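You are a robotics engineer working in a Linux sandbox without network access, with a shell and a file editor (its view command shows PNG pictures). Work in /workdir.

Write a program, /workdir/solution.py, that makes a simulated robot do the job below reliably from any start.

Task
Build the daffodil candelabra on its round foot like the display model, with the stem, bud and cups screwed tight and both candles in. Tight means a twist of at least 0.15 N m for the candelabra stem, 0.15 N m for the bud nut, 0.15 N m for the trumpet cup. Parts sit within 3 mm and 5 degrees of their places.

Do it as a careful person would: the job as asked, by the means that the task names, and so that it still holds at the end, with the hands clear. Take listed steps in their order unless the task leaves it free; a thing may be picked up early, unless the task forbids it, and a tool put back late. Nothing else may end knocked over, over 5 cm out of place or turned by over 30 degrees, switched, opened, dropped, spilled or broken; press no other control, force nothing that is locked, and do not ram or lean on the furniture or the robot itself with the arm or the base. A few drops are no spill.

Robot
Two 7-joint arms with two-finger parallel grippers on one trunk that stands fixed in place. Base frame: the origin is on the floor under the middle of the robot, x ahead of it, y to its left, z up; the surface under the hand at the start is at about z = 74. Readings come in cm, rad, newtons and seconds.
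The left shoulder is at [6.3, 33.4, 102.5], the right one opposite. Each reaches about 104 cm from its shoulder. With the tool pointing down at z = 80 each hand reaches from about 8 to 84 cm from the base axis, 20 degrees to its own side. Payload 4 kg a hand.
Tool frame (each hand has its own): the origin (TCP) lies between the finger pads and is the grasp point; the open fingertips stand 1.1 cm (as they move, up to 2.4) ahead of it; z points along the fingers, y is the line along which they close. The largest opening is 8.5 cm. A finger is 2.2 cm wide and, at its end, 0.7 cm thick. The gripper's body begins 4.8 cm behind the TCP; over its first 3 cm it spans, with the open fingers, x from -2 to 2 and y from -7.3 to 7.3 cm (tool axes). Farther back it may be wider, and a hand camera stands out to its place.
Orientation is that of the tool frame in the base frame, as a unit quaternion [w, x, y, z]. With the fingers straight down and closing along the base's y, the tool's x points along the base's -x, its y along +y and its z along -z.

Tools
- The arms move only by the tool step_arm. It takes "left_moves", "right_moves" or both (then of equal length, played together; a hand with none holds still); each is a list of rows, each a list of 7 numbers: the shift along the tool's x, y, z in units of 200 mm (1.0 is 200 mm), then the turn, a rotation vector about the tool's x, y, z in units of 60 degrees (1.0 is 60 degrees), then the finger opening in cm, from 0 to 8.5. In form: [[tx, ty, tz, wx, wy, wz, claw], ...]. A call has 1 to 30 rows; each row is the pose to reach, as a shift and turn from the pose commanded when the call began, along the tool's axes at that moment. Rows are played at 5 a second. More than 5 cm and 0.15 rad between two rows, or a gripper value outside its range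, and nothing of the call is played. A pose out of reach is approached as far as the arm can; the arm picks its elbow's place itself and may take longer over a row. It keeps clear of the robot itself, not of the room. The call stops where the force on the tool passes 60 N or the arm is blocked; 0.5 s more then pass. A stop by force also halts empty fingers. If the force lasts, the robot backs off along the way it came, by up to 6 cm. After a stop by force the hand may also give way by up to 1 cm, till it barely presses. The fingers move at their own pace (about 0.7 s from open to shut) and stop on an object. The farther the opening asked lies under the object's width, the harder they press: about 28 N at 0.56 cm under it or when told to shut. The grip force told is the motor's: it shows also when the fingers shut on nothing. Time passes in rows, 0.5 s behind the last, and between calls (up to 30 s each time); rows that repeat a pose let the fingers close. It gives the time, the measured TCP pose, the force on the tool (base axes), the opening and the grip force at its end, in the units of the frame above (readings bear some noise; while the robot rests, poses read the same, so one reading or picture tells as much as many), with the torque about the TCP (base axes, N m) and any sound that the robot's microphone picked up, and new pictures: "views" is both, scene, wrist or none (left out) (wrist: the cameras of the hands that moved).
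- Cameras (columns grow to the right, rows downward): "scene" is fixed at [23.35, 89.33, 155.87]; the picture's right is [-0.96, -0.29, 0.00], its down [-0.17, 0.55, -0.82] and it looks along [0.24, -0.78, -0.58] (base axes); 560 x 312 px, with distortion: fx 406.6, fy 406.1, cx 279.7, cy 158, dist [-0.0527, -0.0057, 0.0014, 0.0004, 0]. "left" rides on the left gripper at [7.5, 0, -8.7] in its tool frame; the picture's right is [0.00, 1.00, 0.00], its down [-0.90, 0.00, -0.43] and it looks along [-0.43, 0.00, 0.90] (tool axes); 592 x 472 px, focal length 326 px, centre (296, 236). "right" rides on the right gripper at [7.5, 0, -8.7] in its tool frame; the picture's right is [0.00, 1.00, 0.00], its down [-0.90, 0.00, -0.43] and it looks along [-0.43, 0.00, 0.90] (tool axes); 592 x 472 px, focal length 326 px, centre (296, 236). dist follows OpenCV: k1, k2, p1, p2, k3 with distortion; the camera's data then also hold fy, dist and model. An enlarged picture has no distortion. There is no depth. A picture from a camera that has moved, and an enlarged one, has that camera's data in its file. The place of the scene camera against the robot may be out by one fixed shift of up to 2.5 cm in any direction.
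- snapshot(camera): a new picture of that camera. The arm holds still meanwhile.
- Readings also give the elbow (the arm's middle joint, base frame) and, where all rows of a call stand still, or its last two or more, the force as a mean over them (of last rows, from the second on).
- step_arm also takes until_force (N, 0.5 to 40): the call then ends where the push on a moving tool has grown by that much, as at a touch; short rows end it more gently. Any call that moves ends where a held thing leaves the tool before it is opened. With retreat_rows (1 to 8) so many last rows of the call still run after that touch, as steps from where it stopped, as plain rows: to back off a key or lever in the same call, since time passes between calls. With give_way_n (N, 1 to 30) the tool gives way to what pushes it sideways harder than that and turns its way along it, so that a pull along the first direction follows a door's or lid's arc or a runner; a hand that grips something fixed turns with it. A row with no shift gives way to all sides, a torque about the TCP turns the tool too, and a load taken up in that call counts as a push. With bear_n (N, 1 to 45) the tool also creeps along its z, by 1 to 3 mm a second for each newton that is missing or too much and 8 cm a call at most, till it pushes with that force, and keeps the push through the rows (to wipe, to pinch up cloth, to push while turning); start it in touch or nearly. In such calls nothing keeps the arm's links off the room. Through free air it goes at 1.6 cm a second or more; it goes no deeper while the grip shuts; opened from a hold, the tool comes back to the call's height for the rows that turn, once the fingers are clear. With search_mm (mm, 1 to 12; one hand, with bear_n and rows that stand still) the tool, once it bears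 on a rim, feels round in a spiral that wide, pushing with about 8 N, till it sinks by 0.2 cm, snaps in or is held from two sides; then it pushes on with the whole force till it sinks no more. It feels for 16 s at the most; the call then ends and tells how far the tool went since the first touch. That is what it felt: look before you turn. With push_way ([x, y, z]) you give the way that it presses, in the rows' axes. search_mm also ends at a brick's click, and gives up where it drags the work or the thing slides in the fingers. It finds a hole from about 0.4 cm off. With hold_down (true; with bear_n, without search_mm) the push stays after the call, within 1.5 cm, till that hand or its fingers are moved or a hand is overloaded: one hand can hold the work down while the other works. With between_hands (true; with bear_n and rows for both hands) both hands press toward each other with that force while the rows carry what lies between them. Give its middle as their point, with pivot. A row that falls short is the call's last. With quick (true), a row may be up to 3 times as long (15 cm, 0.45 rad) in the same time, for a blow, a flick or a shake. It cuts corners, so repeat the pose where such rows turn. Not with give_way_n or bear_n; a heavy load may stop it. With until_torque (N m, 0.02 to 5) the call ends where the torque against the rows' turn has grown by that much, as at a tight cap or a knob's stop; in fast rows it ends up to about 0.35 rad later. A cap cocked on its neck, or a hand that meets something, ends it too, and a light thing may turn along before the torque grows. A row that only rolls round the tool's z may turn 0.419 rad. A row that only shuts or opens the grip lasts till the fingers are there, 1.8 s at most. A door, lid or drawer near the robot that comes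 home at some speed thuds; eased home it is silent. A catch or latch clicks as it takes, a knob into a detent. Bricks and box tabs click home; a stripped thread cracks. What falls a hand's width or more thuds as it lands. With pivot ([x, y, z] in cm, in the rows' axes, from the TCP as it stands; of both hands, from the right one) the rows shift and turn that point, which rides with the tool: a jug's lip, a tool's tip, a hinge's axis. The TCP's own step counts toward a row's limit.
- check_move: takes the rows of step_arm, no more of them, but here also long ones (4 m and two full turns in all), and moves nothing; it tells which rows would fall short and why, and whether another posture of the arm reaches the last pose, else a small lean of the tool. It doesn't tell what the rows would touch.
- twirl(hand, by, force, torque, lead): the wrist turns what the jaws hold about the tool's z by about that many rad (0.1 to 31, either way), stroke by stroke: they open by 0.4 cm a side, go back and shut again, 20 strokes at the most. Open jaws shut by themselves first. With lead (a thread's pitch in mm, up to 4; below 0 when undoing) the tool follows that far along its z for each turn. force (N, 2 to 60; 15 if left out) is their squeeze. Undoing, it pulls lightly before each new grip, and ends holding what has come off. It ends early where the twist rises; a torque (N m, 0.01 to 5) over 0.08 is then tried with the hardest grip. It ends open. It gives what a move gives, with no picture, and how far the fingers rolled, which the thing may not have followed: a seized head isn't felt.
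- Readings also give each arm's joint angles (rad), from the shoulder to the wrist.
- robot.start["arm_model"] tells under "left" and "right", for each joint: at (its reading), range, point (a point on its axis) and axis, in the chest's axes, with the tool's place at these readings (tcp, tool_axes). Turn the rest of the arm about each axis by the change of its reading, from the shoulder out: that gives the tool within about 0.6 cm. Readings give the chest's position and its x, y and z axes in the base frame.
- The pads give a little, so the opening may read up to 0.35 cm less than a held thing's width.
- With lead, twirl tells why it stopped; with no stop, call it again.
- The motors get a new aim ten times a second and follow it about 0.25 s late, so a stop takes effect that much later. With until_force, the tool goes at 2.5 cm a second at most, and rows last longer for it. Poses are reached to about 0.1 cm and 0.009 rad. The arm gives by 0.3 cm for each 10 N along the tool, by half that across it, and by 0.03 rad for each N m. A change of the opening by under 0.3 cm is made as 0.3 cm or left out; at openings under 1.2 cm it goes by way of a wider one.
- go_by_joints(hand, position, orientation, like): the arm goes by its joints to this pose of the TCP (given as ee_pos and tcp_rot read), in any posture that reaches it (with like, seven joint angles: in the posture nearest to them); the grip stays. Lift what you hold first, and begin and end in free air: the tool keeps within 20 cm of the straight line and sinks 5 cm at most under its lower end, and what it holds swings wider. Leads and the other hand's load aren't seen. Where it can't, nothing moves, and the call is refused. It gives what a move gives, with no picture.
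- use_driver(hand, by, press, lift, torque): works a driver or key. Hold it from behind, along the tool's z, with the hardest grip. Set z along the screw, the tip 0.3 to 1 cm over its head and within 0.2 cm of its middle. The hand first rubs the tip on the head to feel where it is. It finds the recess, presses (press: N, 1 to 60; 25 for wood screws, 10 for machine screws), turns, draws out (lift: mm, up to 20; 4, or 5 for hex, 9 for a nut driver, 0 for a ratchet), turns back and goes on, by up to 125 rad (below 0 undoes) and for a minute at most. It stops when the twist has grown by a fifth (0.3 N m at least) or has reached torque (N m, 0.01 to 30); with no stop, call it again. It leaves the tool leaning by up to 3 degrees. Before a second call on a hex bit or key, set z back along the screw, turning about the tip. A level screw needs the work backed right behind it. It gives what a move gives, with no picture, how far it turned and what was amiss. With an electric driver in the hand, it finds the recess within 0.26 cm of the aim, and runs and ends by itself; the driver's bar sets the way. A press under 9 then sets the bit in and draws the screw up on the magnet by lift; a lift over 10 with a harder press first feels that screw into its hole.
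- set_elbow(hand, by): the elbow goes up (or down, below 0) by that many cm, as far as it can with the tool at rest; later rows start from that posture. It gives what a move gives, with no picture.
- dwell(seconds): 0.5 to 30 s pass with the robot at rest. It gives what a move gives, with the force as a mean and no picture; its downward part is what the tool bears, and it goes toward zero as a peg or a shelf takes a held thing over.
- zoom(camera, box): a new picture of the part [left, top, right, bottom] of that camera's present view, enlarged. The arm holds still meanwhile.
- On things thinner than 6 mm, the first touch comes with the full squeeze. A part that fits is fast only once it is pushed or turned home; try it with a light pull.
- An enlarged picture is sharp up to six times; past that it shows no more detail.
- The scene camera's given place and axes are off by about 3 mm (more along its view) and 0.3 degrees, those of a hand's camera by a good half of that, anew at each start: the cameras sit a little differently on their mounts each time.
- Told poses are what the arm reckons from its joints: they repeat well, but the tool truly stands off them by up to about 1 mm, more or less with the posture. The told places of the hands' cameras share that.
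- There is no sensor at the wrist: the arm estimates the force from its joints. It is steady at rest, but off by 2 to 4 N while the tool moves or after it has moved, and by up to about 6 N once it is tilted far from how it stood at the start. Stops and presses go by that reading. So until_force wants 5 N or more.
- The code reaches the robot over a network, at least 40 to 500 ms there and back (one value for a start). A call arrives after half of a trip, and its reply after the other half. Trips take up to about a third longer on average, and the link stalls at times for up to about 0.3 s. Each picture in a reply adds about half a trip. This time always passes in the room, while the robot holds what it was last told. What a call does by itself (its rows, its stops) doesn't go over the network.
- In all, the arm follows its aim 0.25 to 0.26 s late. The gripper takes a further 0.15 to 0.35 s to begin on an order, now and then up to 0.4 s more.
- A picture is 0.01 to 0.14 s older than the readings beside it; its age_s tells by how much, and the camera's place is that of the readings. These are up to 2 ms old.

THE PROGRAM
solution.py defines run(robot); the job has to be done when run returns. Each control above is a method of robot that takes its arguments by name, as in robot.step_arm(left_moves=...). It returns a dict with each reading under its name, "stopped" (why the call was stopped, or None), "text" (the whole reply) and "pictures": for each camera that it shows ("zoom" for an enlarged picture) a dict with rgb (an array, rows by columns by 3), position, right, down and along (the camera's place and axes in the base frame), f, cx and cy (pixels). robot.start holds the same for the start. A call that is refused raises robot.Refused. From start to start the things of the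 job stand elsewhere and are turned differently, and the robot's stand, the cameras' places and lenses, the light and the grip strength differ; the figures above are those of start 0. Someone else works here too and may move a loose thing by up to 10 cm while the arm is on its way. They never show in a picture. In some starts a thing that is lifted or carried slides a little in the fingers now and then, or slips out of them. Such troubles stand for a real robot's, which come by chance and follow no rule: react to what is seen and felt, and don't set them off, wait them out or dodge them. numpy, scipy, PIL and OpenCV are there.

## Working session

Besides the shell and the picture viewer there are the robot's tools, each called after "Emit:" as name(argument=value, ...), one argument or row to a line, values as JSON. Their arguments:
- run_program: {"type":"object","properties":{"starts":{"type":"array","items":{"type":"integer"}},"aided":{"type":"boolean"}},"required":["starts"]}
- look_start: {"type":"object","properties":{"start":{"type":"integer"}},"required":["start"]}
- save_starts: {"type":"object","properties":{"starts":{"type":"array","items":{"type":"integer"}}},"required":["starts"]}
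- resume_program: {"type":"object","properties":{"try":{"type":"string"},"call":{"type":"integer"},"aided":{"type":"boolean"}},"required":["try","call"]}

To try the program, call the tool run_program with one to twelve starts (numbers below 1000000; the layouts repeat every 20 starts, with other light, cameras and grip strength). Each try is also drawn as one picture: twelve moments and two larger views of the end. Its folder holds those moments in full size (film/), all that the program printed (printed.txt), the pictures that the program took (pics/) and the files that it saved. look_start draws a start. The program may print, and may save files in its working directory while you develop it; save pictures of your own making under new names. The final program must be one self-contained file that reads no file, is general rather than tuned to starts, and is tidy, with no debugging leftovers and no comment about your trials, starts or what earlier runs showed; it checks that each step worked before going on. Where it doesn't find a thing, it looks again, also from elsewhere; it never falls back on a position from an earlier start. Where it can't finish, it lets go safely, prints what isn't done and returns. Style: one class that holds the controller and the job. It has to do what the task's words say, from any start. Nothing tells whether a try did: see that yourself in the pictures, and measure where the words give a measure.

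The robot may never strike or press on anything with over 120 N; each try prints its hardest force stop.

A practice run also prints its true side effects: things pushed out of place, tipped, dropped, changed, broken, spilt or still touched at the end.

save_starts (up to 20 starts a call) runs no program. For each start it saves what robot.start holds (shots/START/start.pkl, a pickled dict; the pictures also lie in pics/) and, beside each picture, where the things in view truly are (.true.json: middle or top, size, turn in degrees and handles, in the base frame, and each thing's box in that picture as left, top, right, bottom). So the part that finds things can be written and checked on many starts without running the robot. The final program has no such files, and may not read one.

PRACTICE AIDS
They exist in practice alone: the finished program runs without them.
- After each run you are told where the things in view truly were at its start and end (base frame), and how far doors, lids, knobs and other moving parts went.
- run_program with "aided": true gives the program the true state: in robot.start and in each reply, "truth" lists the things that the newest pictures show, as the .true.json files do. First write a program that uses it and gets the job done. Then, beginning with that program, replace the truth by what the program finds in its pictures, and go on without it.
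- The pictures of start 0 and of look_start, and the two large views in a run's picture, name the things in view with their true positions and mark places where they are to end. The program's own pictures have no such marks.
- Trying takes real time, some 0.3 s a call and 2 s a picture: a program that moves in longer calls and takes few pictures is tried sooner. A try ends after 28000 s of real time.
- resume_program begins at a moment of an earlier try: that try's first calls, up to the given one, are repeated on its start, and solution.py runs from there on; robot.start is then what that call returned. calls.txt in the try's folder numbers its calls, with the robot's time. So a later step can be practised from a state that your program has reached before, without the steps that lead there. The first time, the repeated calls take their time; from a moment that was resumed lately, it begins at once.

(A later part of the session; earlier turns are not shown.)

```bash
cd /workdir && cat src/50_control.py; cat dev/job_aided.py
```

```text
# ---------------------------------------------------------------- the robot and the job

# The hand camera in the tool frame: columns are the picture's right, its down and the view.
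CAMERA = pose((7.54, 0.03, -8.74), np.array([[0, -0.9023, -0.4311], [1, 0, 0], [0, -0.4311, 0.9023]]))
HOLD_OPENING = 5.0


class CandelabraBuilder:
    def __init__(self, robot):
        self.robot = robot
        self.state = robot.start
        self.chains = {hand: arm_chain(robot.start, hand) for hand in HANDS}
        self.claw = {hand: WIDE_OPEN for hand in HANDS}
        self.held = {hand: None for hand in HANDS}
        self.mount = {hand: CAMERA for hand in HANDS}
        self.parts = []
        self.fixtures = np.zeros((0, 3))

    # ------------------------------------------------------------ moving

    def call(self, control, **arguments):
        reply = getattr(self.robot, control)(**arguments)
        if "left_ee_pos" in reply:
            self.state = reply
        return reply

    def tool(self, hand):
        w, x, y, z = self.state[hand + "_tcp_rot"]
        return pose(self.state[hand + "_ee_pos"], Rotation.from_quat([x, y, z, w]).as_matrix())

    def opening(self, hand):
        return self.state[hand + "_gripper_width"]

    def roll(self, hand):
        return SIDE[hand] * self.state[hand + "_joint angles"][6]

    def play(self, hand, poses, **options):
        """Go through the poses, one a row. Gives the reason for a stop, or None."""
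        for first in range(0, len(poses), 30):
            back, rows, last = inverse(self.tool(hand)), [], np.zeros(3)
            for goal in poses[first:first + 30]:
                step = back @ goal
                rotvec = rotvec_of(step[:3, :3])
                if rotvec @ last < 0 and np.linalg.norm(last) > 2:
                    rotvec -= 2 * np.pi * unit(rotvec)
                last = rotvec
                rows.append([*map(float, step[:3, 3] / 20), *map(float, rotvec * 3 / np.pi), self.claw[hand]])
            stopped = self.call("step_arm", **{hand + "_moves": rows}, **options)["stopped"]
            if stopped:
                return stopped
            miss = inverse(self.tool(hand)) @ goal
            if np.linalg.norm(miss[:3, 3]) > 1.0 or np.linalg.norm(rotvec_of(miss[:3, :3])) > 0.06:
                return "fell short"
        return None

    def line(self, hand, goal, stride=3.0, **options):
        return self.play(hand, between(self.tool(hand), goal, stride), **options)

    def settle(self, hand, goal, tries=3):
        """Take out what the last move fell short by."""
        for _ in range(tries):
            error = inverse(self.tool(hand)) @ goal
            if np.linalg.norm(error[:3, 3]) < 0.03 and np.linalg.norm(rotvec_of(error[:3, :3])) < 0.005:
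                return
            self.line(hand, goal)

    def set_claw(self, hand, opening):
        self.claw[hand] = float(np.clip(opening, 0, WIDE_OPEN))
        self.call("step_arm", **{hand + "_moves": [[0, 0, 0, 0, 0, 0, self.claw[hand]]]})

    def obstacles(self, hand, without=(), other_hand=True):
        clouds = [self.fixtures]
        if other_hand:
            clouds.append(place(self.tool(OTHER[hand]), hand_points(self.opening(OTHER[hand]))))
        clouds += [place(part.frame, CLOUDS[part.kind]) for part in self.parts
                   if part.frame is not None and part is not self.held[hand]
                   and not any(part is skipped for skipped in without)]
        return np.vstack(clouds)

    def loaded_boxes(self, hand):
        """The hand's boxes, with one round what it holds."""
        part = self.held[hand]
        if part is None:
            return hand_boxes(self.claw[hand])
        cloud = place(part.in_hand, CLOUDS[part.kind])
        return np.vstack([hand_boxes(self.opening(hand)), [*cloud.min(0), *cloud.max(0), 0]])

    def route(self, hand, goal):
        """Poses from here to the goal: straight if there is room, else over what is in the way."""
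        chain, ends = self.chains[hand], []
        joints = elbow_up_joints(chain, goal)
        last_roll = wrist_roll(chain, goal) if joints is None else chain.side * joints[6]
        for tool, roll in ((self.tool(hand), self.roll(hand)), (goal, last_roll)):
            yaw, lean = yaw_and_lean(tool)
            about = bearing(to_wrist(chain, tool)) + np.pi - roll
            ends.append(np.r_[tool[:3, 3], about + wrap(yaw - about), lean])
        boxes, points = self.loaded_boxes(hand), self.obstacles(hand)
        stride = 3.0 if self.held[hand] else 4.2
        end_gaps = [clearance(tool, boxes, points) for tool in (self.tool(hand), goal)]
        best = (-np.inf, None)
        for rise in (None, 0, 3, 6, 10, 14, 19, 25, 32):
            corners = list(ends)
            if rise is not None:
                top = max(ends[0][2], ends[1][2]) + rise
                corners[1:1] = [np.r_[end[:2], top, end[3:]] for end in ends]
            stations = [corners[0]]
            for a, b in zip(corners[:-1], corners[1:]):
                angle = abs(b[3] - a[3]) + np.linalg.norm(b[4:] - a[4:])
                count = int(np.ceil(max(np.linalg.norm(b[:3] - a[:3]) / stride, angle / 0.135)))
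                stations += list(np.linspace(a, b, count + 1)[1:])
            poses = [self.within_reach(hand, tool_pose(s[:3], s[3], s[4:])) for s in stations]
            checks = poses[1:] + [pose((a[:3, 3] + b[:3, 3]) / 2, b[:3, :3]) for a, b in zip(poses, poses[1:])]
            spare = np.inf
            for tool in checks:
                wanted = min([2.0] + [gap + 0.3 * np.linalg.norm(tool[:2, 3] - end[:2]) - 0.2
                                      for gap, end in zip(end_gaps, ends)])
                spare = min(spare, clearance(tool, boxes, points) - wanted)
                if spare <= best[0]:
                    break
            if spare > best[0]:
                best = (spare, poses[1:])
            if spare >= 0:
                break
        return best[1]

    def within_reach(self, hand, tool):
        wrist = to_wrist(self.chains[hand], tool)
        spread = np.linalg.norm(wrist[:2])
        excess = spread - np.sqrt(max(ARM_REACH ** 2 - wrist[2] ** 2, 1))
        return shifted(tool, -max(excess, 0) * np.r_[wrist[:2], 0] / spread)

    def travel(self, hand, goal, **options):
        poses = [self.tool(hand)] + self.route(hand, goal)
        return self.play(hand, [step for a, b in zip(poses, poses[1:]) for step in between(a, b, 4.8)], **options)

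    def park(self, hand):
        self.claw[hand] = WIDE_OPEN if self.tool(hand)[2, 3] > TABLE + 28 else self.claw[hand]
        self.travel(hand, tool_pose((32, SIDE[hand] * 42, TABLE + 30), np.pi + SIDE[hand] * 0.5))

    def effort(self, hand, tool):
        """How awkward a pose is for the arm; infinite if it is out of reach."""
        chain = self.chains[hand]
        joints = elbow_up_joints(chain, tool)
        if joints is None:
            return np.inf
        stretch = max(0, np.linalg.norm(to_wrist(chain, tool)) - 64) / 8
        return stretch + 0.15 * abs(joints[6]) + 1.5 * max(0, abs(joints[6]) - 2.0)

    # ------------------------------------------------------------ looking

    def picture(self, hand, centre=None, radius=None):
        """A picture by a hand's camera; enlarged to a ball round the centre if one is given."""
        if centre is None:
            return self.as_view(hand, self.call("snapshot", camera=hand)["pictures"][hand])
        lens = self.robot.start["pictures"][hand]
        height, width = lens["rgb"].shape[:2]
        x, y, z = place(inverse(self.tool(hand) @ self.mount[hand]), centre)
        half = np.clip(lens["f"] * radius * np.linalg.norm([x, y, z]) / z ** 2, height / 12, height / 2 - 1)
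        wide = half * width / height
        column = np.clip(lens["cx"] + lens["f"] * x / z, wide, width - wide)
        row = np.clip(lens["cy"] + lens["f"] * y / z, half, height - half)
        box = [float(edge) for edge in (column - wide, row - half, column + wide, row + half)]
        return self.as_view(hand, self.call("zoom", camera=hand, box=box)["pictures"]["zoom"])

    def as_view(self, hand, picture):
        told = pose(picture["position"], np.c_[picture["right"], picture["down"], picture["along"]])
        tool = told @ inverse(CAMERA)
        return SimpleNamespace(rgb=picture["rgb"], f=picture["f"], centre=np.array([picture["cx"], picture["cy"]]),
                               tool=tool, frame=tool @ self.mount[hand], opening=self.opening(hand))

    def viewpoints(self, hand, centre, yaw=None):
        """Two tool poses, side by side, from which the camera sees a point from close by."""
        boxes, points = self.loaded_boxes(hand), self.obstacles(hand)
        if yaw is None:
            yaw = yaw_and_lean(self.tool(hand))[0]
        options = [(abs(extra) * 0.5 + abs(ahead - 5.5) * 0.06 + (height - 17) * 0.1 + lean * 3,
                    yaw + extra, ahead, height, lean)
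                   for extra in np.radians(np.arange(-180, 180, 20)) for ahead in (2.0, 5.5, 9.0)
                   for height in (17, 20, 24, 29, 36) for lean in (0, 0.3, 0.6)]
        best = (np.inf, None)
        for cost, angle, ahead, height, lean in sorted(options):
            if cost >= best[0]:
                break
            tools = []
            for aside in (6.5, -6.5):
                axes = tool_pose((0, 0, 0), angle, -lean * level(angle + np.pi / 2))[:3, :3]
                tools.append(pose(centre - axes @ (CAMERA[:3, 3] + (-ahead, aside, height)), axes))
            if all(clearance(tool, boxes, points) > 1.8 for tool in tools):
                cost += max(self.effort(hand, tool) for tool in tools)
                if cost < best[0]:
                    best = (cost, tools)
        if best[1] is None:
            return None
        return sorted(best[1], key=lambda tool: np.linalg.norm(tool[:3, 3] - self.tool(hand)[:3, 3]))

    # ------------------------------------------------------------ planning grips

    def grips(self, part):
        """Tool poses in the part's frame that grip it, each with a cost."""
        grip, lying = GRIPS[part.kind], tilt_of(part.frame) > 0.6
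        if grip.period:
            skews = np.radians(grip.skews)
            yaws = [(yaw + skew, abs(skew)) for yaw in np.arange(0, 2 * np.pi - 0.1, grip.period) for skew in skews]
        elif lying:
            yaws = [(bearing(part.frame[2, :2]) + half, 0) for half in (0, np.pi)]
        else:
            yaws = [(yaw, 0) for yaw in np.radians(np.arange(0, 360, 15))]
        options = []
        for yaw, skew in yaws:
            for lean in np.radians([0, 12, 24, 35, 45, 55, 65, 78, 90, -12, -24, -35, -45, -55, -65, -78, -90]):
                axes = turn(yaw * UP) @ FINGERS_DOWN @ turn([0, lean, 0])
                way = part.frame[:3, :3] @ axes
                if way[2, 2] > -0.45:
                    continue
                for cost, bite, aside in ((0, grip.bite, 0), (0.4, 0.7, 0.3), (0.8, 0.45, 0.45)):
                    offset = (aside * np.sign(way[2, 0]), 0, bite - fingertip(grip.width))
                    options.append((cost + 2 * skew + 3 * abs(lean) + 3 * (1 + way[2, 2]),
                                    pose(grip.height * UP + axes @ offset, axes)))
        return sorted(options, key=lambda option: option[0])

    def plan_pick(self, part, seats):
        """The hand, grip and opening that take the part and can bring it to one of the seats."""
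        width, best = GRIPS[part.kind].width, (np.inf, None)
        own = place(part.frame, CLOUDS[part.kind])
        points = {hand: self.obstacles(hand, [part]) for hand in HANDS}
        for cost, grip in self.grips(part):
            if cost >= best[0]:
                break
            tool = part.frame @ grip
            for hand in HANDS:
                total = cost + self.effort(hand, tool) + max(0, -SIDE[hand] * tool[1, 3]) / 25
                if total >= best[0]:
                    continue
                for play in (1.8, 1.0):
                    boxes = hand_boxes(width + play)
                    gap = min(clearance(tool @ pose((0, 0, -back)), boxes, points[hand]) + 0.1 * back
                              for back in (0, 2, 4.5))
                    if gap > 0.5:
                        break
                gap = min(gap, clearance(tool, hand_boxes(width), points[hand]))
                if gap < 0.12 or clearance(tool, boxes[[2, 3, 6, 7, 8, 9, 11, 13]], own) < 0.3:
                    continue
                total += 2 * max(0, 0.8 - gap)
                if total < best[0]:
                    total += self.plan_put(hand, part, inverse(grip), seats, best[0] - total)[0]
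                if total < best[0]:
                    best = (total, (hand, grip, width + play))
        return best[1]

    def plan_put(self, hand, part, in_hand, seats, limit=np.inf):
        """The cost and the seat, of those given, that suits a part which sits so in the hand."""
        boxes = hand_boxes(GRIPS[part.kind].width + 1.2)
        points, best = self.obstacles(hand, [part]), (limit, None)
        for seat in seats:
            tool = seat @ inverse(in_hand)
            cost = max(self.effort(hand, tool), self.effort(hand, shifted(tool, 4 * UP)))
            if cost >= best[0]:
                continue
            gap = min(clearance(tool, boxes, points), clearance(tool @ pose((0, 0, -4)), boxes, points))
            cost += 0.7 * max(0, 2.0 - gap)
            if gap > 0.1 and cost < best[0]:
                best = (cost, seat)
        return best if best[1] is not None else (np.inf, None)

    def holds(self, hand, foot):
        """Poses in which a hand can press both fingertips on the foot's slope, cheapest first."""
        boxes, options = hand_boxes(HOLD_OPENING), []
        points = self.obstacles(hand, [foot], other_hand=False)
        for angle in np.radians(np.arange(-10, 121, 10)) * SIDE[hand]:
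            for lean in np.radians([38, 44, 50, 56, 62]):
                outward = level(angle)
                axes = tool_pose((0, 0, 0), angle, lean * level(angle + np.pi / 2))[:3, :3]
                touch = foot.frame[:3, 3] + 3.5 * outward + 0.9 * UP
                tool = pose(touch - axes @ (-1.1, 0, fingertip(HOLD_OPENING)), axes)
                cost = max(self.effort(hand, tool), self.effort(hand, shifted(tool, 4 * outward + 4 * UP)))
                if cost == np.inf:
                    continue
                gap = min([clearance(tool, boxes[[2, 3, 6, 7, 8, 9, 10, 11, 12, 13]], points)]
                          + [clearance(shifted(tool, back * outward + lift * UP), boxes, points)
                             for back, lift in ((0, 0.8), (2, 2.5), (4, 4))])
                if gap > 0.5:
                    options.append((cost + 1.5 * max(0, 2 - gap), tool, outward))
        return sorted(options, key=lambda option: option[0])

    def plan_screwing(self, hand, part, foot):
        """How one hand turns a part while the other holds the foot down: cost and plan."""
< truncated lines 288-330 >
...::3]); d=np.c_[(cc*3+.5-v.centre[0])/v.f,(r*3+.5-v.centre[1])/v.f,np.ones(len(r))]@v.frame[:3,:3].T
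                X=v.frame[:3,3]+d*((c[2]-v.frame[2,3])/d[:,2])[:,None]; X=X[np.linalg.norm(X-c,axis=1)<2.8]; pts.append(X[:,:2])
            X=np.vstack(pts); X=X-X.mean(0); w,V=np.linalg.eigh(X.T@X); a=V[:,1]
            sk=((X@a)*(X@V[:,0])**2).mean()
            if (sk>0)==(kind=='bud'): a=-a
            az=bearing(a)
        R=turn(az*UP)@turn([0,np.radians(t['tilt']),0])
        return pose(c-R[:,2]*H,R)
    def locate(self,hand,part,at=None,radius=None,yaw=None,tag='loc'):
        centre=place(part.frame,at if at is not None else CLOUDS[part.kind].mean(0)*[0,0,1])
        radius=radius or {'foot':6.5,'collar':6,'stem':5,'arm':9,'bud':3.5,'petals':4,'cup':3.5,'candle':5}[part.kind]
        vp=self.viewpoints(hand,centre,yaw); views=[]
        if vp is None: raise RuntimeError('no viewpoint')
        for k,tool in enumerate(vp):
            s=self.travel(hand,tool)
            if s: self.log('STOP',s); 
            if s and self.held[hand]: return False
            self.tag=f'{tag}_{part.kind}'
            if k==0 and tag=='loc':
                self.picture(hand); t=self.truth(part)
                if t and np.linalg.norm(np.array(t['centre'])[:2]-centre[:2])>2.5:
                    self.log('MOVED',part.kind,centre,t); part.frame=self.frame_of(part.kind,t); return self.locate(hand,part,at,radius,yaw,tag)
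            views.append(self.picture(hand,centre,radius))
        t=self.truth(part); self.log('located',part.kind,t and (t['centre'],t['yaw'],t['tilt']))
        if t: part.frame=self.frame_of(part.kind,t,views)
        return True
    def seats(self,kind,seat):
        per=GRIPS[kind].period or np.pi/9
        return [seat@upright((0,0,0),a) for a in np.arange(0,2*np.pi-.01,per)]
    def pick(self,part,seat):
        for attempt in range(3):
            plan=self.plan_pick(part,self.seats(part.kind,seat))
            if plan is None: raise RuntimeError('no grasp for '+part.kind)
            hand=plan[0]
            if self.tool(OTHER[hand])[1,3]*SIDE[hand]>-38: self.park(OTHER[hand])
            if self.tool(hand)[2,3]>100: self.claw[hand]=WIDE_OPEN
            self.locate(hand,part,yaw=yaw_and_lean(part.frame@plan[1])[0])
            plan=self.plan_pick(part,self.seats(part.kind,seat))
            if plan is None: raise RuntimeError('no grasp for '+part.kind)
            if plan[0]!=hand: self.park(hand)
            hand,grip,opening=plan
            tool=part.frame@grip; self.claw[hand]=opening
            self.log('pick',part.kind,hand,np.degrees(yaw_and_lean(tool)[0]).round(),np.degrees(tilt_of(tool@pose((0,0,0),FINGERS_DOWN))).round())
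            self.travel(hand,tool@pose((0,0,-4.5)))
            s=self.line(hand,tool,stride=1.0,until_force=12); self.settle(hand,tool,1); self.st(hand,'at grip')
            if s: self.log('STOP',s)
            self.set_claw(hand,0); self.st(hand,'gripped')
            if abs(self.opening(hand)-GRIPS[part.kind].width)>.7:
                self.set_claw(hand,opening); self.line(hand,tool@pose((0,0,-5))); continue
            self.held[hand]=part; part.in_hand=inverse(self.tool(hand))@part.frame
            s=self.line(hand,shifted(self.tool(hand),3.5*UP),stride=.8); self.st(hand,'lifted')
            if s: self.lost(hand,part,s); continue
            return hand
        raise RuntimeError('pick failed')
    def lost(self,hand,part,s):
        self.log('LOST',part.kind,s,self.state['text'].split('chest axes')[-1][:300]); self.held[hand]=None; self.set_claw(hand,8.5)
        part.frame=self.tool(hand)@part.in_hand
        self.tag='lost'; self.picture(hand); self.call('dwell',seconds=2); self.call('snapshot',camera='scene'); t=self.truth(part); self.log('after loss',t)
        if t is None: raise RuntimeError('gone')
        part.frame=self.frame_of(part.kind,t); part.frame[2,3]=max(part.frame[2,3],74)
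        if t['tilt']>40 and part.kind not in('bud','cup'): 
            self.locate(hand,part); raise RuntimeError('odd pose')
    def fit(self,part,base,at,tip,stop):
        for attempt in range(3):
            seat=base.frame@pose(at)
            if part.kind=='collar': seat=upright(seat[:3,3],0)
            if part.kind=='arm': seat=upright(seat[:3,3],bearing(self.get('collar').frame[:3,0]))
            hand=self.pick(part,seat)
            cost,s2=self.plan_put(hand,part,part.in_hand,self.seats(part.kind,seat))
            rel=inverse(upright(seat[:3,3]))@s2
            if not self.locate(hand,base,at=np.add(at,(0,0,tip/2)),radius=6.5 if base.kind=='foot' else 3.2,yaw=yaw_and_lean(s2@inverse(part.in_hand))[0],tag='target'):
                self.lost(hand,part,''); continue
            seat=upright(place(base.frame,at))@rel
            s=self.travel(hand,shifted(seat,(tip+1.5)*UP)@inverse(part.in_hand))
            if s: self.lost(hand,part,s); continue
            self.tag='held_'+part.kind; part.frame=self.tool(hand)@part.in_hand
            self.picture(hand,place(part.frame,CLOUDS[part.kind].mean(0)*[0,0,1]),{'collar':4,'stem':4.5,'arm':5,'candle':4.5,'petals':3.6}.get(part.kind,3))
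            t=self.truth(part); 
            if t:
                f=self.frame_of(part.kind,t); d=f[:3,3]-part.frame[:3,3]; self.log('in hand off',d.round(2),'tilt',t['tilt'],'yaw',t['yaw'])
                if np.linalg.norm(d)>.15 and t['tilt']<4: part.in_hand=inverse(self.tool(hand))@shifted(part.frame,d)
            hover=shifted(seat,(tip+.25)*UP)@inverse(part.in_hand)
            self.line(hand,hover,stride=.5); self.st(hand,'hover'); self.settle(hand,hover); self.st(hand,'settled'); self.log('  err',(self.tool(hand)[:3,3]-hover[:3,3]).round(2))
            self.tag='hover_'+part.kind; self.picture(hand,seat[:3,3]+tip*UP,3)
            s=self.line(hand,shifted(self.tool(hand),-(tip+.25-stop+.1)*UP),stride=.12,until_force=6); self.st(hand,'in')
            h=(self.tool(hand)@part.in_hand)[2,3]-seat[2,3]; self.log('  height over seat',round(h,2))
            if h>tip-.25 and part.kind not in('bud','cup'):
                way=self.tool(hand)[:3,:3].T@-UP
                self.call('step_arm',**{hand+'_moves':[[0,0,0,0,0,0,0]]*3},bear_n=8,search_mm=4,push_way=[float(x) for x in way]); self.st(hand,'search'); self.log(self.state['text'].split('chest axes')[-1][:400])
                h=(self.tool(hand)@part.in_hand)[2,3]-seat[2,3]; self.log('  height over seat',round(h,2))
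            self.set_claw(hand,GRIPS[part.kind].width+1.2); self.held[hand]=None; part.frame=shifted(seat,stop*UP)
            self.tag='released_'+part.kind; self.picture(hand,place(part.frame,CLOUDS[part.kind].mean(0)*[0,0,1]),4); self.log('released',self.truth(part))
            if part.kind in('stem','bud','cup'): hand=self.screw(hand,part,base); part.frame=seat
            self.line(hand,self.tool(hand)@pose((0,0,-5)))
            self.locate(hand,part,tag='done')
            self.log('SEAT ERR',part.kind,(part.frame[:3,3]-seat[:3,3]).round(2))
            if abs(part.frame[2,3]-seat[2,3])>.6: raise RuntimeError('not seated '+part.kind)
            return
        raise RuntimeError('fit failed')
    def screw(self,hand,part,base):
        grip=GRIPS[part.kind]; opening=grip.width+.9
        plans={h:self.plan_screwing(h,part,self.get('foot')) for h in HANDS}
        turner=min(HANDS,key=lambda h:plans[h][0]+(h!=hand)*.8); plan=plans[turner][1]
        self.log('hold plan',turner,{h:(round(float(c),1),p and (round(np.degrees(p.sweep)),round(np.degrees(bearing(p.outward))),round(np.degrees(tilt_of(p.hold@pose((0,0,0),FINGERS_DOWN)))))) for h,(c,p) in plans.items()})
        if plan is None: raise RuntimeError('no hold')
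        first=plan.start; p=first[:3,3]; chain=self.chains[turner]
        if turner!=hand or tilt_of(self.tool(hand)@pose((0,0,0),FINGERS_DOWN))>.05:
            self.line(hand,self.tool(hand)@pose((0,0,-5)))
            if turner!=hand: self.park(hand)
            hand=turner; self.claw[hand]=grip.width+1.6; self.travel(hand,shifted(first,4*UP)); self.line(hand,first,stride=1.5)
        else:
            self.line(hand,tool_pose(p,yaw_and_lean(self.tool(hand))[0]))
            self.spin(hand,plan.roll-wrist_roll(chain,self.tool(hand)),0,opening)
        other=OTHER[hand]
        self.settle(hand,first,1); self.st(hand,'twirl start')
        def tr():
            self.call('zoom',camera=hand,box=[150,120,450,360]); self.log('   ',[(t['name'][-4:],t['centre'],t['yaw'],t['tilt']) for t in self.state['truth'] if t['name'] in('candelabra foot','leaf collar','candelabra stem','candelabra arm','petal ring') and np.linalg.norm(np.array(t['centre'][:2])-p[:2])<9 and (t['centre'][2]>85 or t['name'][-4:] not in(' arm','ring'))],(self.truth(part) or {}).get('centre'),(self.truth(part) or {}).get('yaw'))
        tr(); total=0; goal={'stem':2.7,'bud':4.4,'cup':2.5}[part.kind]*2*np.pi
        while total<goal:
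            a=min(2.8,goal-total+.01); n=int(a/.4)+1; dz=a*.018
            rows=[[0]*7]+[[0,0,dz*i/n/20,0,0,float(a*i/n*3/np.pi),0] for i in range(1,n+1)]+[[0,0,dz/20,0,0,float(a*3/np.pi),opening]]+[[0,0,dz/20,0,0,float(a*i/n*3/np.pi),opening] for i in range(n-1,-1,-1)]
            self.call('step_arm',**{hand+'_moves':rows}); total+=a; self.st(hand,f'free {total:.2f}')
        self.claw[hand]=opening; tr()
        foot=self.get('foot'); t=self.truth(foot); d=np.r_[np.array(t['centre'][:2])-foot.frame[:2,3],0] if t else np.zeros(3)
        tool,outward=shifted(plan.hold,d),plan.outward; self.claw[other]=HOLD_OPENING
        back=inverse(self.tool(other)); route=self.route(other,shifted(tool,4*outward+4*UP))
        try:
            r=self.robot.check_move(**{other+'_moves':[[*map(float,(back@g)[:3,3]/20),*map(float,rotvec_of((back@g)[:3,:3])*3/np.pi),5.0] for g in route[::-2][::-1][:30]]}); self.log('CHECK',{k:v for k,v in r.items() if k!='truth'})
        except Exception as e: self.log('CHECK',repr(e))
        s=self.travel(other,shifted(tool,4*outward+4*UP)); self.st(other,'prehold')
        if s: raise RuntimeError('holder '+s)
        s=self.line(other,shifted(tool,.6*UP),stride=1.5); self.st(other,'hold near')
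        way=self.tool(other)[:3,:3].T@-UP
        self.call('step_arm',**{other+'_moves':[[0,0,0,0,0,0,HOLD_OPENING]]*8},bear_n=25,hold_down=True,push_way=[float(x) for x in way]); self.st(other,'holding'); self.log(' err',(self.tool(other)[:3,3]-tool[:3,3]).round(2))
        tr(); stops=0
        for k in range(int(16/plan.sweep)+2):
            self.set_claw(hand,0); y0=yaw_and_lean(self.tool(hand))[0]; t0=self.state[hand+'_torque'][2]
            s=self.spin(hand,plan.sweep,.018*plan.sweep,0,rate=.1,until_torque=.4); a=(y0-yaw_and_lean(self.tool(hand))[0]+.5)%(2*np.pi)-.5; total+=a; self.st(hand,f'stroke {a:.2f} {total:.2f} T0 {t0}')
            tr(); self.set_claw(hand,opening); self.st(hand,'  opened')
            self.spin(hand,-a,0,opening)
            stops=stops+1 if s else 0
            if stops==2: break
        self.st(other,'holder')
        self.line(other,shifted(tool,1.0*UP),stride=1); self.line(other,shifted(tool,4*outward+4*UP)); self.park(other); return hand
    def spin(self,hand,angle,dz,claw,rate=.4,**o):
        n=int(abs(angle)/rate)+1; self.claw[hand]=float(claw)
        return self.call('step_arm',**{hand+'_moves':[[0,0,dz*i/n/20,0,0,float(angle*i/n*3/np.pi),float(claw)] for i in range(1,n+1)]},**o)['stopped']
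    def get(self,kind,k=0): return [p for p in self.parts if p.kind==kind][k]
    def log(self,*a):
        with open('log.txt','a') as f: print(f'[{self.state["t"]}]',*a,file=f)
    def st(self,h,tag):
        r=self.state; self.log(tag,h[0],'p',r[h+'_ee_pos'],'F',r[h+'_force'],'Tz',r[h+'_torque'][2],'w',r[h+'_gripper_width'],'g',r[h+'_grasp_force'],'q3',r[h+'_joint angles'][2],'q7',r[h+'_joint angles'][6],(r['stopped'] or '')[8:70])
    def job(self):
        names={'candelabra foot':'foot','leaf collar':'collar','candelabra stem':'stem','candelabra arm':'arm','bud nut':'bud','petal ring':'petals','trumpet cup':'cup','lilac candle':'candle'}
        seen={}
        def note():
            for t in self.state['truth']: seen[(t['name'],round(t['centre'][0]/2),round(t['centre'][1]/2))]=t
        note()
        self.fixtures=box_points(np.array([66,-30,74.]),np.array([70,40,106.]),2)
        def sv(hand,y):
            tool=tool_pose((47,SIDE[hand]*y,113),SIDE[hand]*np.pi/2); self.travel(hand,tool); self.st(hand,'survey'); self.tag='survey'; self.picture(hand); note()
        def cal(hand):
            for side in(1,-1):
                self.tag='finger'; self.picture(hand,place(self.tool(hand),(0,side*4.8,-.8)),2.4)
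        sv('right',38); sv('left',12); cal('left'); sv('left',42); sv('right',8); cal('right'); self.park('right')
        fx=[]
        for t in seen.values():
            if t['name'] in names:
                k=names[t['name']]; f=self.frame_of(k,t)
                if not any(p.kind==k and np.linalg.norm(p.frame[:3,3]-f[:3,3])<1.5 for p in self.parts): self.parts.append(SimpleNamespace(kind=k,frame=f,in_hand=None))
            else:
                f=upright((*t['centre'][:2],74),np.radians(t['yaw'])); sx,sy,sz=t['size']
                if t['name']=='parts board':
                    fx.append(place(f,box_points(np.array([-sx/2,-sy/2,1.39]),np.array([sx/2,sy/2,1.4]),1.0)))
                elif t['name']=='candle block': fx.append(place(f,box_points(np.array([-sx/2,-sy/2,0]),np.array([sx/2,sy/2,sz]),1.0)))
                elif t['name']=='finished display model':
                    fx.append(place(f,box_points(np.array([-13,-6.5,0]),np.array([13,6.5,5]),1.5))); fx.append(place(f,box_points(np.array([-11.2,-3,5]),np.array([11.2,3,32]),1.5)))
        self.fixtures=np.vstack(fx)
        foot,collar,stem,arm,bud=[self.get(k) for k in('foot','collar','stem','arm','bud')]
        self.locate('left',foot)
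        self.fit(collar,foot,(0,0,2.25),2.45,0)
        self.fit(stem,foot,(0,0,3.8),.9,.38)
        self.fit(arm,stem,(0,0,8.5),2.3,0)
        self.fit(bud,stem,(0,0,10.0),.8,.55)
        for k,x in enumerate((8,-8)): self.fit(self.get('petals',k),arm,(x,0,2.1),1.3,0)
        for k,x in enumerate((8,-8)): self.fit(self.get('cup',k),arm,(x,0,2.55),.85,.3)
        for k in(0,1): self.fit(self.get('candle',k),self.get('cup',k),(0,0,1.45),2.35,0)
        for h in HANDS: self.park(h)

_pic=CandelabraBuilder.picture
def _picture(self,hand,centre=None,radius=None):
    import pickle
    v=_pic(self,hand,centre,radius); self.n=getattr(self,'n',0)+1
    d=dict(vars(v)); d['rgb']=cv2.imencode('.png',v.rgb)[1]; d.update(hand=hand,truth=self.state.get('truth'),aim=centre,parts=[(p.kind,p.frame,p.in_hand if p is self.held[hand] else None) for p in self.parts],t=self.state['t'])
    pickle.dump(d,open(f'v{self.n:03d}_{self.tag}.pkl','wb')); return v
CandelabraBuilder.picture=_picture
def run(robot):
    import traceback
    b=CandelabraBuilder(robot)
    try: b.job(); print('done')
    except Exception as e: b.log(traceback.format_exc()); print('FAILED',repr(e))
```

```bash
cd /workdir && sed -n 283,312p src/50_control.py; echo ------; sed -n 1,20p dev/job_aided.py; echo -----; cat dev/fake.py; echo -----; cat dev/vis.py; echo ----; cat dev/t_search.py; cat dev/pk.py; cat build_aided.sh
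```

```text
                    options.append((cost + 1.5 * max(0, 2 - gap), tool, outward))
        return sorted(options, key=lambda option: option[0])

    def plan_screwing(self, hand, part, foot):
        """How one hand turns a part while the other holds the foot down: cost and plan."""
        grip, chain = GRIPS[part.kind], self.chains[hand]
        point = part.frame[:3, 3] + (grip.height + fingertip(grip.width) - grip.bite) * UP
        boxes = hand_boxes(grip.width + 0.9)
        points = self.obstacles(hand, [part], other_hand=False)
        rolls = np.radians(np.arange(-140, 141, 10))
        tools = [tool_pose(point, bearing(point - chain.points[1]) + np.pi - roll) for roll in rolls]
        free = [self.effort(hand, tool) < np.inf and clearance(tool, boxes, points) > 0.4 for tool in tools]
        best = (np.inf, None)
        for cost, hold, outward in self.holds(OTHER[hand], foot):
            if cost + 0.8 >= best[0]:
                break
            holder = place(hold, hand_points(HOLD_OPENING))
            holder = holder[holder[:, 2] > point[2] - 5]
            holder = np.vstack([holder, holder + UP])
            run = 0
            for k, tool in enumerate(tools):
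                run = run + 1 if free[k] and clearance(tool, boxes, holder) > 1.6 else 0
                if run > 4:
                    first = k + 1 - min(run, 16)
                    sweep = rolls[k] - rolls[first]
                    total = cost + 2 / sweep + 0.1 * abs(rolls[k] + rolls[first])
                    if total < best[0]:
                        best = (total, SimpleNamespace(start=tools[first], roll=rolls[first], sweep=sweep,
                                                       hold=hold, outward=outward))
        return best
------
    # ---- aided job
    def truth(self, part):
        names={'foot':'candelabra foot','collar':'leaf collar','stem':'candelabra stem','arm':'candelabra arm','bud':'bud nut','petals':'petal ring','cup':'trumpet cup','candle':'lilac candle'}
        c=[t for t in self.state.get('truth',[]) if t['name']==names[part.kind]]
        if not c: return None
        ref=place(part.frame,(0,0,2)) if part.frame is not None else None
        return min(c,key=lambda t:np.linalg.norm(np.array(t['centre'])-ref))
    def frame_of(self,kind,t,views=None):
        H={'foot':2.35,'collar':2.1,'stem':5.4,'arm':0.85,'bud':2.1,'petals':.4,'cup':1.9,'candle':5}[kind]
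        c=np.array(t['centre'],float)
        if t['tilt']<40: return upright(c-H*UP,np.radians(t['yaw']))
        az=0
        if views:
            pts=[]
            for v in views:
                im=cv2.cvtColor(v.rgb,cv2.COLOR_RGB2HSV)
                m=((im[...,0]>35)&(im[...,0]<80)&(im[...,1]>70)) if kind=='bud' else ((im[...,0]>14)&(im[...,0]<30)&(im[...,1]>170))
                r,cc=np.nonzero(m[::3,::3]); d=np.c_[(cc*3+.5-v.centre[0])/v.f,(r*3+.5-v.centre[1])/v.f,np.ones(len(r))]@v.frame[:3,:3].T
                X=v.frame[:3,3]+d*((c[2]-v.frame[2,3])/d[:,2])[:,None]; X=X[np.linalg.norm(X-c,axis=1)<2.8]; pts.append(X[:,:2])
            X=np.vstack(pts); X=X-X.mean(0); w,V=np.linalg.eigh(X.T@X); a=V[:,1]
-----
"""kinematic stand-in for dry runs of the aided job"""
import sys,json,pickle,time,os; sys.path.insert(0,'/workdir')
import numpy as np, solution as S
class Fake:
    class Refused(Exception): pass
    def __init__(s,n):
        s.start=pickle.load(open(f'/workdir/shots/{n}/start.pkl','rb')); tr={}
        for c in('scene','left','right'):
            for t in json.load(open(f'/workdir/shots/{n}/pics/000_{c}.true.json'))['things']: tr[(t['name'],tuple(t['centre']))]=t
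        s.start['truth']=list(tr.values()); s.s=dict(s.start); s.b=None
    def ret(s):
        s.s['stopped']=None; s.s['text']='chest axes'; s.s['truth']=[t for t in s.start['truth']] if s.b is None or not s.b.parts else []
        return dict(s.s)
    def step_arm(s,left_moves=None,right_moves=None,**k):
        for h,rows in(('left',left_moves),('right',right_moves)):
            if not rows: continue
            assert len(rows)<=30
            last=np.eye(4)
            for r in rows:
                T=S.pose(np.array(r[:3])*20,S.turn(np.array(r[3:6])*np.pi/3)); D=S.inverse(last)@T; last=T; w=S.rotvec_of(D[:3,:3])
                assert np.linalg.norm(D[:3,3])<=5 and (np.linalg.norm(w)<=.15 or (np.linalg.norm(w[:2])<1e-6 and abs(w[2])<.419)),(D[:3,3],w)
            t=s.b.tool(h)@T; x,y,z,w=S.Rotation.from_matrix(t[:3,:3]).as_quat(); s.s[h+'_ee_pos']=list(t[:3,3].round(2)); s.s[h+'_tcp_rot']=[w,x,y,z]
            q=S.elbow_up_joints(s.b.chains[h],t); s.s[h+'_joint angles']=list(q.round(2)) if q is not None else [0]*6+[S.SIDE[h]*S.wrist_roll(s.b.chains[h],t)]
            s.s[h+'_gripper_width']=r[6]
            if r[6]==0:
                ps=[p for p in s.b.parts if p is s.b.held[h] or np.linalg.norm(S.place(p.frame,(0,0,S.GRIPS[p.kind].height))-t[:3,3])<2.2]
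                if ps: s.s[h+'_gripper_width']=S.GRIPS[ps[-1].kind].width
            s.s['t']=round(s.s['t']+len(rows)/5+.7,1)
        return s.ret()
    def pic(s,camera):
        p=dict(s.start['pictures'][camera])
        if camera!='scene':
            c=s.b.tool(camera)@S.CAMERA; p.update(position=c[:3,3],right=c[:3,0],down=c[:3,1],along=c[:3,2],rgb=p['rgb'][:8,:8])
        r=s.ret(); r['pictures']={camera:p,'zoom':p}; return r
    def snapshot(s,camera): return s.pic(camera)
    def zoom(s,camera,box): return s.pic(camera)
    def twirl(s,**k): return s.ret()
    def check_move(s,**k): return {}
    def dwell(s,**k): return s.ret()
if __name__=='__main__':
    D='/tmp/fk'+sys.argv[1]; os.makedirs(D,exist_ok=True); os.chdir(D)
    for n in map(int,sys.argv[1:]):
        os.system('rm -f *'); f=Fake(n); b=S.CandelabraBuilder(f); f.b=b; t=time.time()
        try: b.job(); print(n,'ok',f.s['t'],round(time.time()-t))
        except Exception as e: print(n,'FAIL',repr(e),f.s['t'])
        sys.stdout.flush(); os.system("grep -E 'pick|hold plan' log.txt | cut -c1-150")
-----
import sys,glob,os,pickle; sys.path.insert(0,'/workdir/dev')
import numpy as np, cv2, pk
np.set_printoptions(precision=3,suppress=True,linewidth=160)
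for f in('10_geometry','20_parts','30_vision'): exec(open(f'/workdir/src/{f}.py').read())
CAMERA = pose((7.54, 0.03, -8.74), np.array([[0, -0.9023, -0.4311], [1, 0, 0], [0, -0.4311, 0.9023]]))
def handmesh(w): return mesh_of([block(b[:3]-.05,b[3:6]+.05) for b in hand_boxes(w)[:8]])
def V(p,mount=None):
    d=pk.load(p); v=view_of(d.rgb,d.f,d.centre,d.tool@(CAMERA if mount is None else mount),[(handmesh(d.opening),d.tool)]); v.d=d; return v
def draw(v,items,scale=2,cover=()):
    im=cv2.resize(v.rgb,None,fx=scale,fy=scale,interpolation=cv2.INTER_CUBIC)
    for mesh,frame in items:
        p,n=outline(v,mesh,frame); p=p[uncovered(v,p,cover)]
        for u in (project(v,p)+.5)*scale-.5: cv2.circle(im,(int(round(u[0]*4)),int(round(u[1]*4))),4,(0,0,255),-1,cv2.LINE_AA,2)
    return im
def show(ims,cols=2,w=None,names=None): pk.montage(ims,names or ['']*len(ims),'/workdir/view/m.png',cols,w or ims[0].shape[1])
NAMES={'candelabra foot':'foot','leaf collar':'collar','candelabra stem':'stem','candelabra arm':'arm','bud nut':'bud','petal ring':'petals','trumpet cup':'cup','lilac candle':'candle'}
_m={}; C0=shifted(CAMERA,(0,0,.13))
def mounts(run):
    if run not in _m:
        fs=sorted(glob.glob(run+'/*finger.pkl')); out={}
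        for k in(0,2):
            vs=[V(f) for f in fs[k:k+2]]
            for v in vs: v.cover=[]; v.frame=C0
            F,s=fit(vs,mesh_of(pad_skins()),pose(),[.3,.3,.3,.003,.003,.003],reach=.5)
            out[vs[0].d.hand]=inverse(F)@C0
        _m[run]=out
    return _m[run]
def VM(p):
    d=pk.load(p); return V(p,mounts(os.path.dirname(p))[d.hand])
HC={'foot':2.35,'collar':2.1,'stem':5.4,'arm':0.85,'bud':2.1,'petals':.4,'cup':1.9,'candle':5}
def pairs(tag,kind,runs='00[78]*'):
    out=[]
    for r in sorted(glob.glob('/workdir/runs/'+runs)):
        fs=sorted(glob.glob(f'{r}/v*_{tag}_{kind}.pkl')); fs=[f for f in fs if pk.load(f).aim is not None]
        for a,b in zip(fs,fs[1:]):
            if int(os.path.basename(b)[1:4])-int(os.path.basename(a)[1:4])==1: out.append((a,b))
    return out
def truthframe(v,kind):
    c=[t for t in v.d.truth if NAMES.get(t['name'])==kind]
    if not c: return None,None
    t=min(c,key=lambda t:np.linalg.norm(np.array(t['centre'])-v.d.aim))
    if t['tilt']>40: return None,t
    return upright(np.array(t['centre'])-HC[kind]*UP,np.radians(t['yaw'])),t
----
exec(open('/workdir/dev/vis.py').read())
import time
def grid(low,high,step): return np.stack(np.meshgrid(*[np.arange(a,b+1e-6,step) for a,b in zip(low,high)]),-1).reshape(-1,3)
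NM={**NAMES,'display riser':'riser','finished display model':'riser','candle block':'candle block'}
for n in sys.argv[1:]:
    r=glob.glob(f'/workdir/runs/0[01][09]_start{n}')[0]; vs=[VM(f) for f in sorted(glob.glob(r+'/*survey.pkl'))]; T={}
    for v in vs:
        g=grid((34,-40,74),(66,45,74),1.); p=project(v,g); p=p[uncovered(v,g,[])].astype(int); v.tint=np.median(v.chroma[p[:,1],p[:,0]],0)
        for t in v.d.truth:
            k=NM.get(t['name']) or ('stem board' if t['size'][2]>4 else 'petal board'); T.setdefault(k,{})[tuple(t['centre'][:2])]=t
    boards=[upright((*c,74),np.radians(t['yaw'])) for k in('stem board','petal board') for c,t in T[k].items()]
    (c,t),=list(T['riser'].items())[:1]; RF=upright((*c,74),np.radians(t['yaw'])); out=[]
    for k in LOOKS:
        t0=time.time(); fx=k not in HC; step=.9 if fx else .4
        sp=grid((18,-58,74),(92 if k=='riser' else 80,64,74),step)
        if not fx:
            for b in boards: sp[np.all(np.abs(place(inverse(b),sp)[:,:2])<(11.5,8.5),1),2]=75.4
        cov=[] if k=='riser' else [(MESHES[x],RF) for x in('riser','model')]
        F=search(vs,k,sp,list(rests_of(k,step))[:1 if k in('arm','stem','candle','petals') else 3],step,cov)
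        good={};bad=0
        for s,f in F:
            m=place(f,LOOKS[k].middle); d={c:np.linalg.norm(m[:2]-c) for c in T.get(k.replace('stem b','petal b'),{})|T.get(k.replace('petal b','stem b'),{})}; c=min(d,key=d.get)
            if d[c]<1.5: good.setdefault(c,s)
            elif d[c]>3: bad=max(bad,s)
        out.append(f"{k[:6]} {'/'.join(f'{good.get(c,0):.2f}'[1:] for c in d)}>{bad:.2f} {time.time()-t0:.0f}s")
    print(n,' | '.join(out),flush=True)
import pickle,glob,os,cv2,numpy as np
from types import SimpleNamespace
def load(p):
    d=pickle.load(open(p,'rb')); d['rgb']=cv2.imdecode(d['rgb'],1); d['path']=p; return SimpleNamespace(**d)
def montage(ims,names,out,cols=4,w=400):
    t=[]
    for im,n in zip(ims,names):
        im=cv2.resize(im[...,::-1],(w,int(w*im.shape[0]/im.shape[1])),interpolation=cv2.INTER_AREA).copy(); cv2.putText(im,n,(3,14),0,.45,(0,0,255),1); t.append(im)
    while len(t)%cols: t.append(t[0]*0)
    cv2.imwrite(out,np.vstack([np.hstack(t[i:i+cols]) for i in range(0,len(t),cols)]))
if __name__=='__main__':
    import sys
    fs=[f for a in sys.argv[3:] for f in sorted(glob.glob(a))]
    montage([load(f).rgb for f in fs],[f.split('/')[-2][4:]+' '+os.path.basename(f)[1:-4] for f in fs],'/workdir/view/m.png',int(sys.argv[1]),int(sys.argv[2]))
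cat src/10_geometry.py src/20_parts.py src/50_control.py dev/job_aided.py > solution.py
```

```bash
cd /workdir && ls shots | head -30; ls shots/0 shots/0/pics; ls runs/009_start20 runs/008_start7 | head -150; grep -n "GRIPS" -A14 dev/solution_aided_v1.py | head -40; ls view | head -50
```

```text
0
1
10
11
12
13
14
15
16
17
18
19
2
3
4
5
6
7
8
9
shots/0:
pics
start.pkl

shots/0/pics:
000_left.json
000_left.png
000_left.true.json
000_right.json
000_right.png
000_right.true.json
000_scene.json
000_scene.png
000_scene.true.json
runs/008_start7:
calls.txt
film
film.png
log.txt
pics
printed.txt
solution.py
v001_survey.pkl
v002_survey.pkl
v003_finger.pkl
v004_finger.pkl
v005_survey.pkl
v006_survey.pkl
v007_finger.pkl
v008_finger.pkl
v009_loc_foot.pkl
v010_loc_foot.pkl
v011_loc_foot.pkl
v012_loc_collar.pkl
v013_loc_collar.pkl
v014_loc_collar.pkl
v015_target_foot.pkl
v016_target_foot.pkl
v017_held_collar.pkl
v018_hover_collar.pkl
v019_released_collar.pkl
v020_done_collar.pkl
v021_done_collar.pkl
v022_loc_stem.pkl
v023_loc_stem.pkl
v024_loc_stem.pkl
v025_target_foot.pkl
v026_target_foot.pkl
v027_held_stem.pkl
v028_hover_stem.pkl
v029_released_stem.pkl
v030_done_stem.pkl
v031_done_stem.pkl
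v032_loc_arm.pkl
v033_loc_arm.pkl
v034_loc_arm.pkl
v035_target_stem.pkl
v036_target_stem.pkl
v037_held_arm.pkl
v038_hover_arm.pkl
v039_released_arm.pkl
v040_done_arm.pkl
v041_done_arm.pkl
v042_loc_bud.pkl
v043_loc_bud.pkl
v044_loc_bud.pkl
v045_target_stem.pkl
v046_target_stem.pkl
v047_held_bud.pkl
v048_hover_bud.pkl
v049_released_bud.pkl
v050_done_bud.pkl
v051_done_bud.pkl
v052_loc_petals.pkl
v053_loc_petals.pkl
v054_loc_petals.pkl
v055_target_arm.pkl
v056_target_arm.pkl
v057_held_petals.pkl
v058_hover_petals.pkl
v059_released_petals.pkl
v060_done_petals.pkl
v061_done_petals.pkl
v062_loc_petals.pkl
v063_loc_petals.pkl
v064_loc_petals.pkl
v065_target_arm.pkl
v066_target_arm.pkl
v067_held_petals.pkl
v068_hover_petals.pkl
v069_released_petals.pkl
v070_done_petals.pkl
v071_done_petals.pkl
v072_loc_cup.pkl
v073_loc_cup.pkl
v074_loc_cup.pkl
v075_target_arm.pkl
v076_target_arm.pkl
v077_held_cup.pkl
v078_hover_cup.pkl
v079_released_cup.pkl
v080_done_cup.pkl
v081_done_cup.pkl
v082_loc_cup.pkl
v083_loc_cup.pkl
v084_loc_cup.pkl
v085_target_arm.pkl
v086_target_arm.pkl
v087_held_cup.pkl
v088_hover_cup.pkl
v089_released_cup.pkl
v090_done_cup.pkl
v091_done_cup.pkl
v092_loc_candle.pkl
v093_loc_candle.pkl
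v094_loc_candle.pkl
v095_target_cup.pkl
v096_target_cup.pkl
v097_held_candle.pkl
v098_hover_candle.pkl
v099_released_candle.pkl
v100_done_candle.pkl
v101_done_candle.pkl
v102_loc_candle.pkl
v103_loc_candle.pkl
v104_loc_candle.pkl
v105_target_cup.pkl
v106_target_cup.pkl
v107_held_candle.pkl
v108_hover_candle.pkl
v109_released_candle.pkl
v110_done_candle.pkl
v111_done_candle.pkl

runs/009_start20:
calls.txt
film
film.png
log.txt
pics
printed.txt
solution.py
v001_survey.pkl
v002_survey.pkl
v003_finger.pkl
v004_finger.pkl
v005_survey.pkl
v006_survey.pkl
v007_finger.pkl
v008_finger.pkl
254:GRIPS = {
255-    "foot": SimpleNamespace(height=3.7, width=0.8, bite=1.0, period=None),
256-    "collar": SimpleNamespace(height=0.85, width=3.0, bite=0.6, period=np.pi, skews=(0, 15, -15, 30, -30, 42, -42)),
257-    "stem": SimpleNamespace(height=8.2, width=2.3, bite=1.4, period=None),
258-    "arm": SimpleNamespace(height=0.8, width=2.5, bite=0.8, period=np.pi, skews=(0, 15, -15)),
259-    "bud": SimpleNamespace(height=2.0, width=2.6, bite=1.0, period=None),
260-    "petals": SimpleNamespace(height=0.4, width=5.4, bite=0.8, period=np.pi / 3, skews=(0,)),
261-    "cup": SimpleNamespace(height=2.8, width=3.4, bite=1.0, period=None),
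262-    "candle": SimpleNamespace(height=7.8, width=2.1, bite=1.4, period=None),
263-}
264-
265-
266-def shape_points(kind, spacing=0.6):
267-    """Points all over a part's surface."""
268-    clouds = []
--
483:        grip, lying = GRIPS[part.kind], tilt_of(part.frame) > 0.6
484-        if grip.period:
485-            skews = np.radians(grip.skews)
486-            yaws = [(yaw + skew, abs(skew)) for yaw in np.arange(0, 2 * np.pi - 0.1, grip.period) for skew in skews]
487-        elif lying:
488-            yaws = [(bearing(part.frame[2, :2]) + half, 0) for half in (0, np.pi)]
489-        else:
490-            yaws = [(yaw, 0) for yaw in np.radians(np.arange(0, 360, 15))]
491-        options = []
492-        for yaw, skew in yaws:
493-            for lean in np.radians([0, 12, 24, 35, 45, 55, 65, 78, 90, -12, -24, -35, -45, -55, -65, -78, -90]):
494-                axes = turn(yaw * UP) @ FINGERS_DOWN @ turn([0, lean, 0])
495-                way = part.frame[:3, :3] @ axes
496-                if way[2, 2] > -0.45:
497-                    continue
--
506:        width, best = GRIPS[part.kind].width, (np.inf, None)
507-        own = place(part.frame, CLOUDS[part.kind])
508-        points = {hand: self.obstacles(hand, [part]) for hand in HANDS}
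509-        for cost, grip in self.grips(part):
510-            if cost >= best[0]:
511-                break
512-            tool = part.frame @ grip
513-            for hand in HANDS:
a.png
b.png
m.png
obst.png
```

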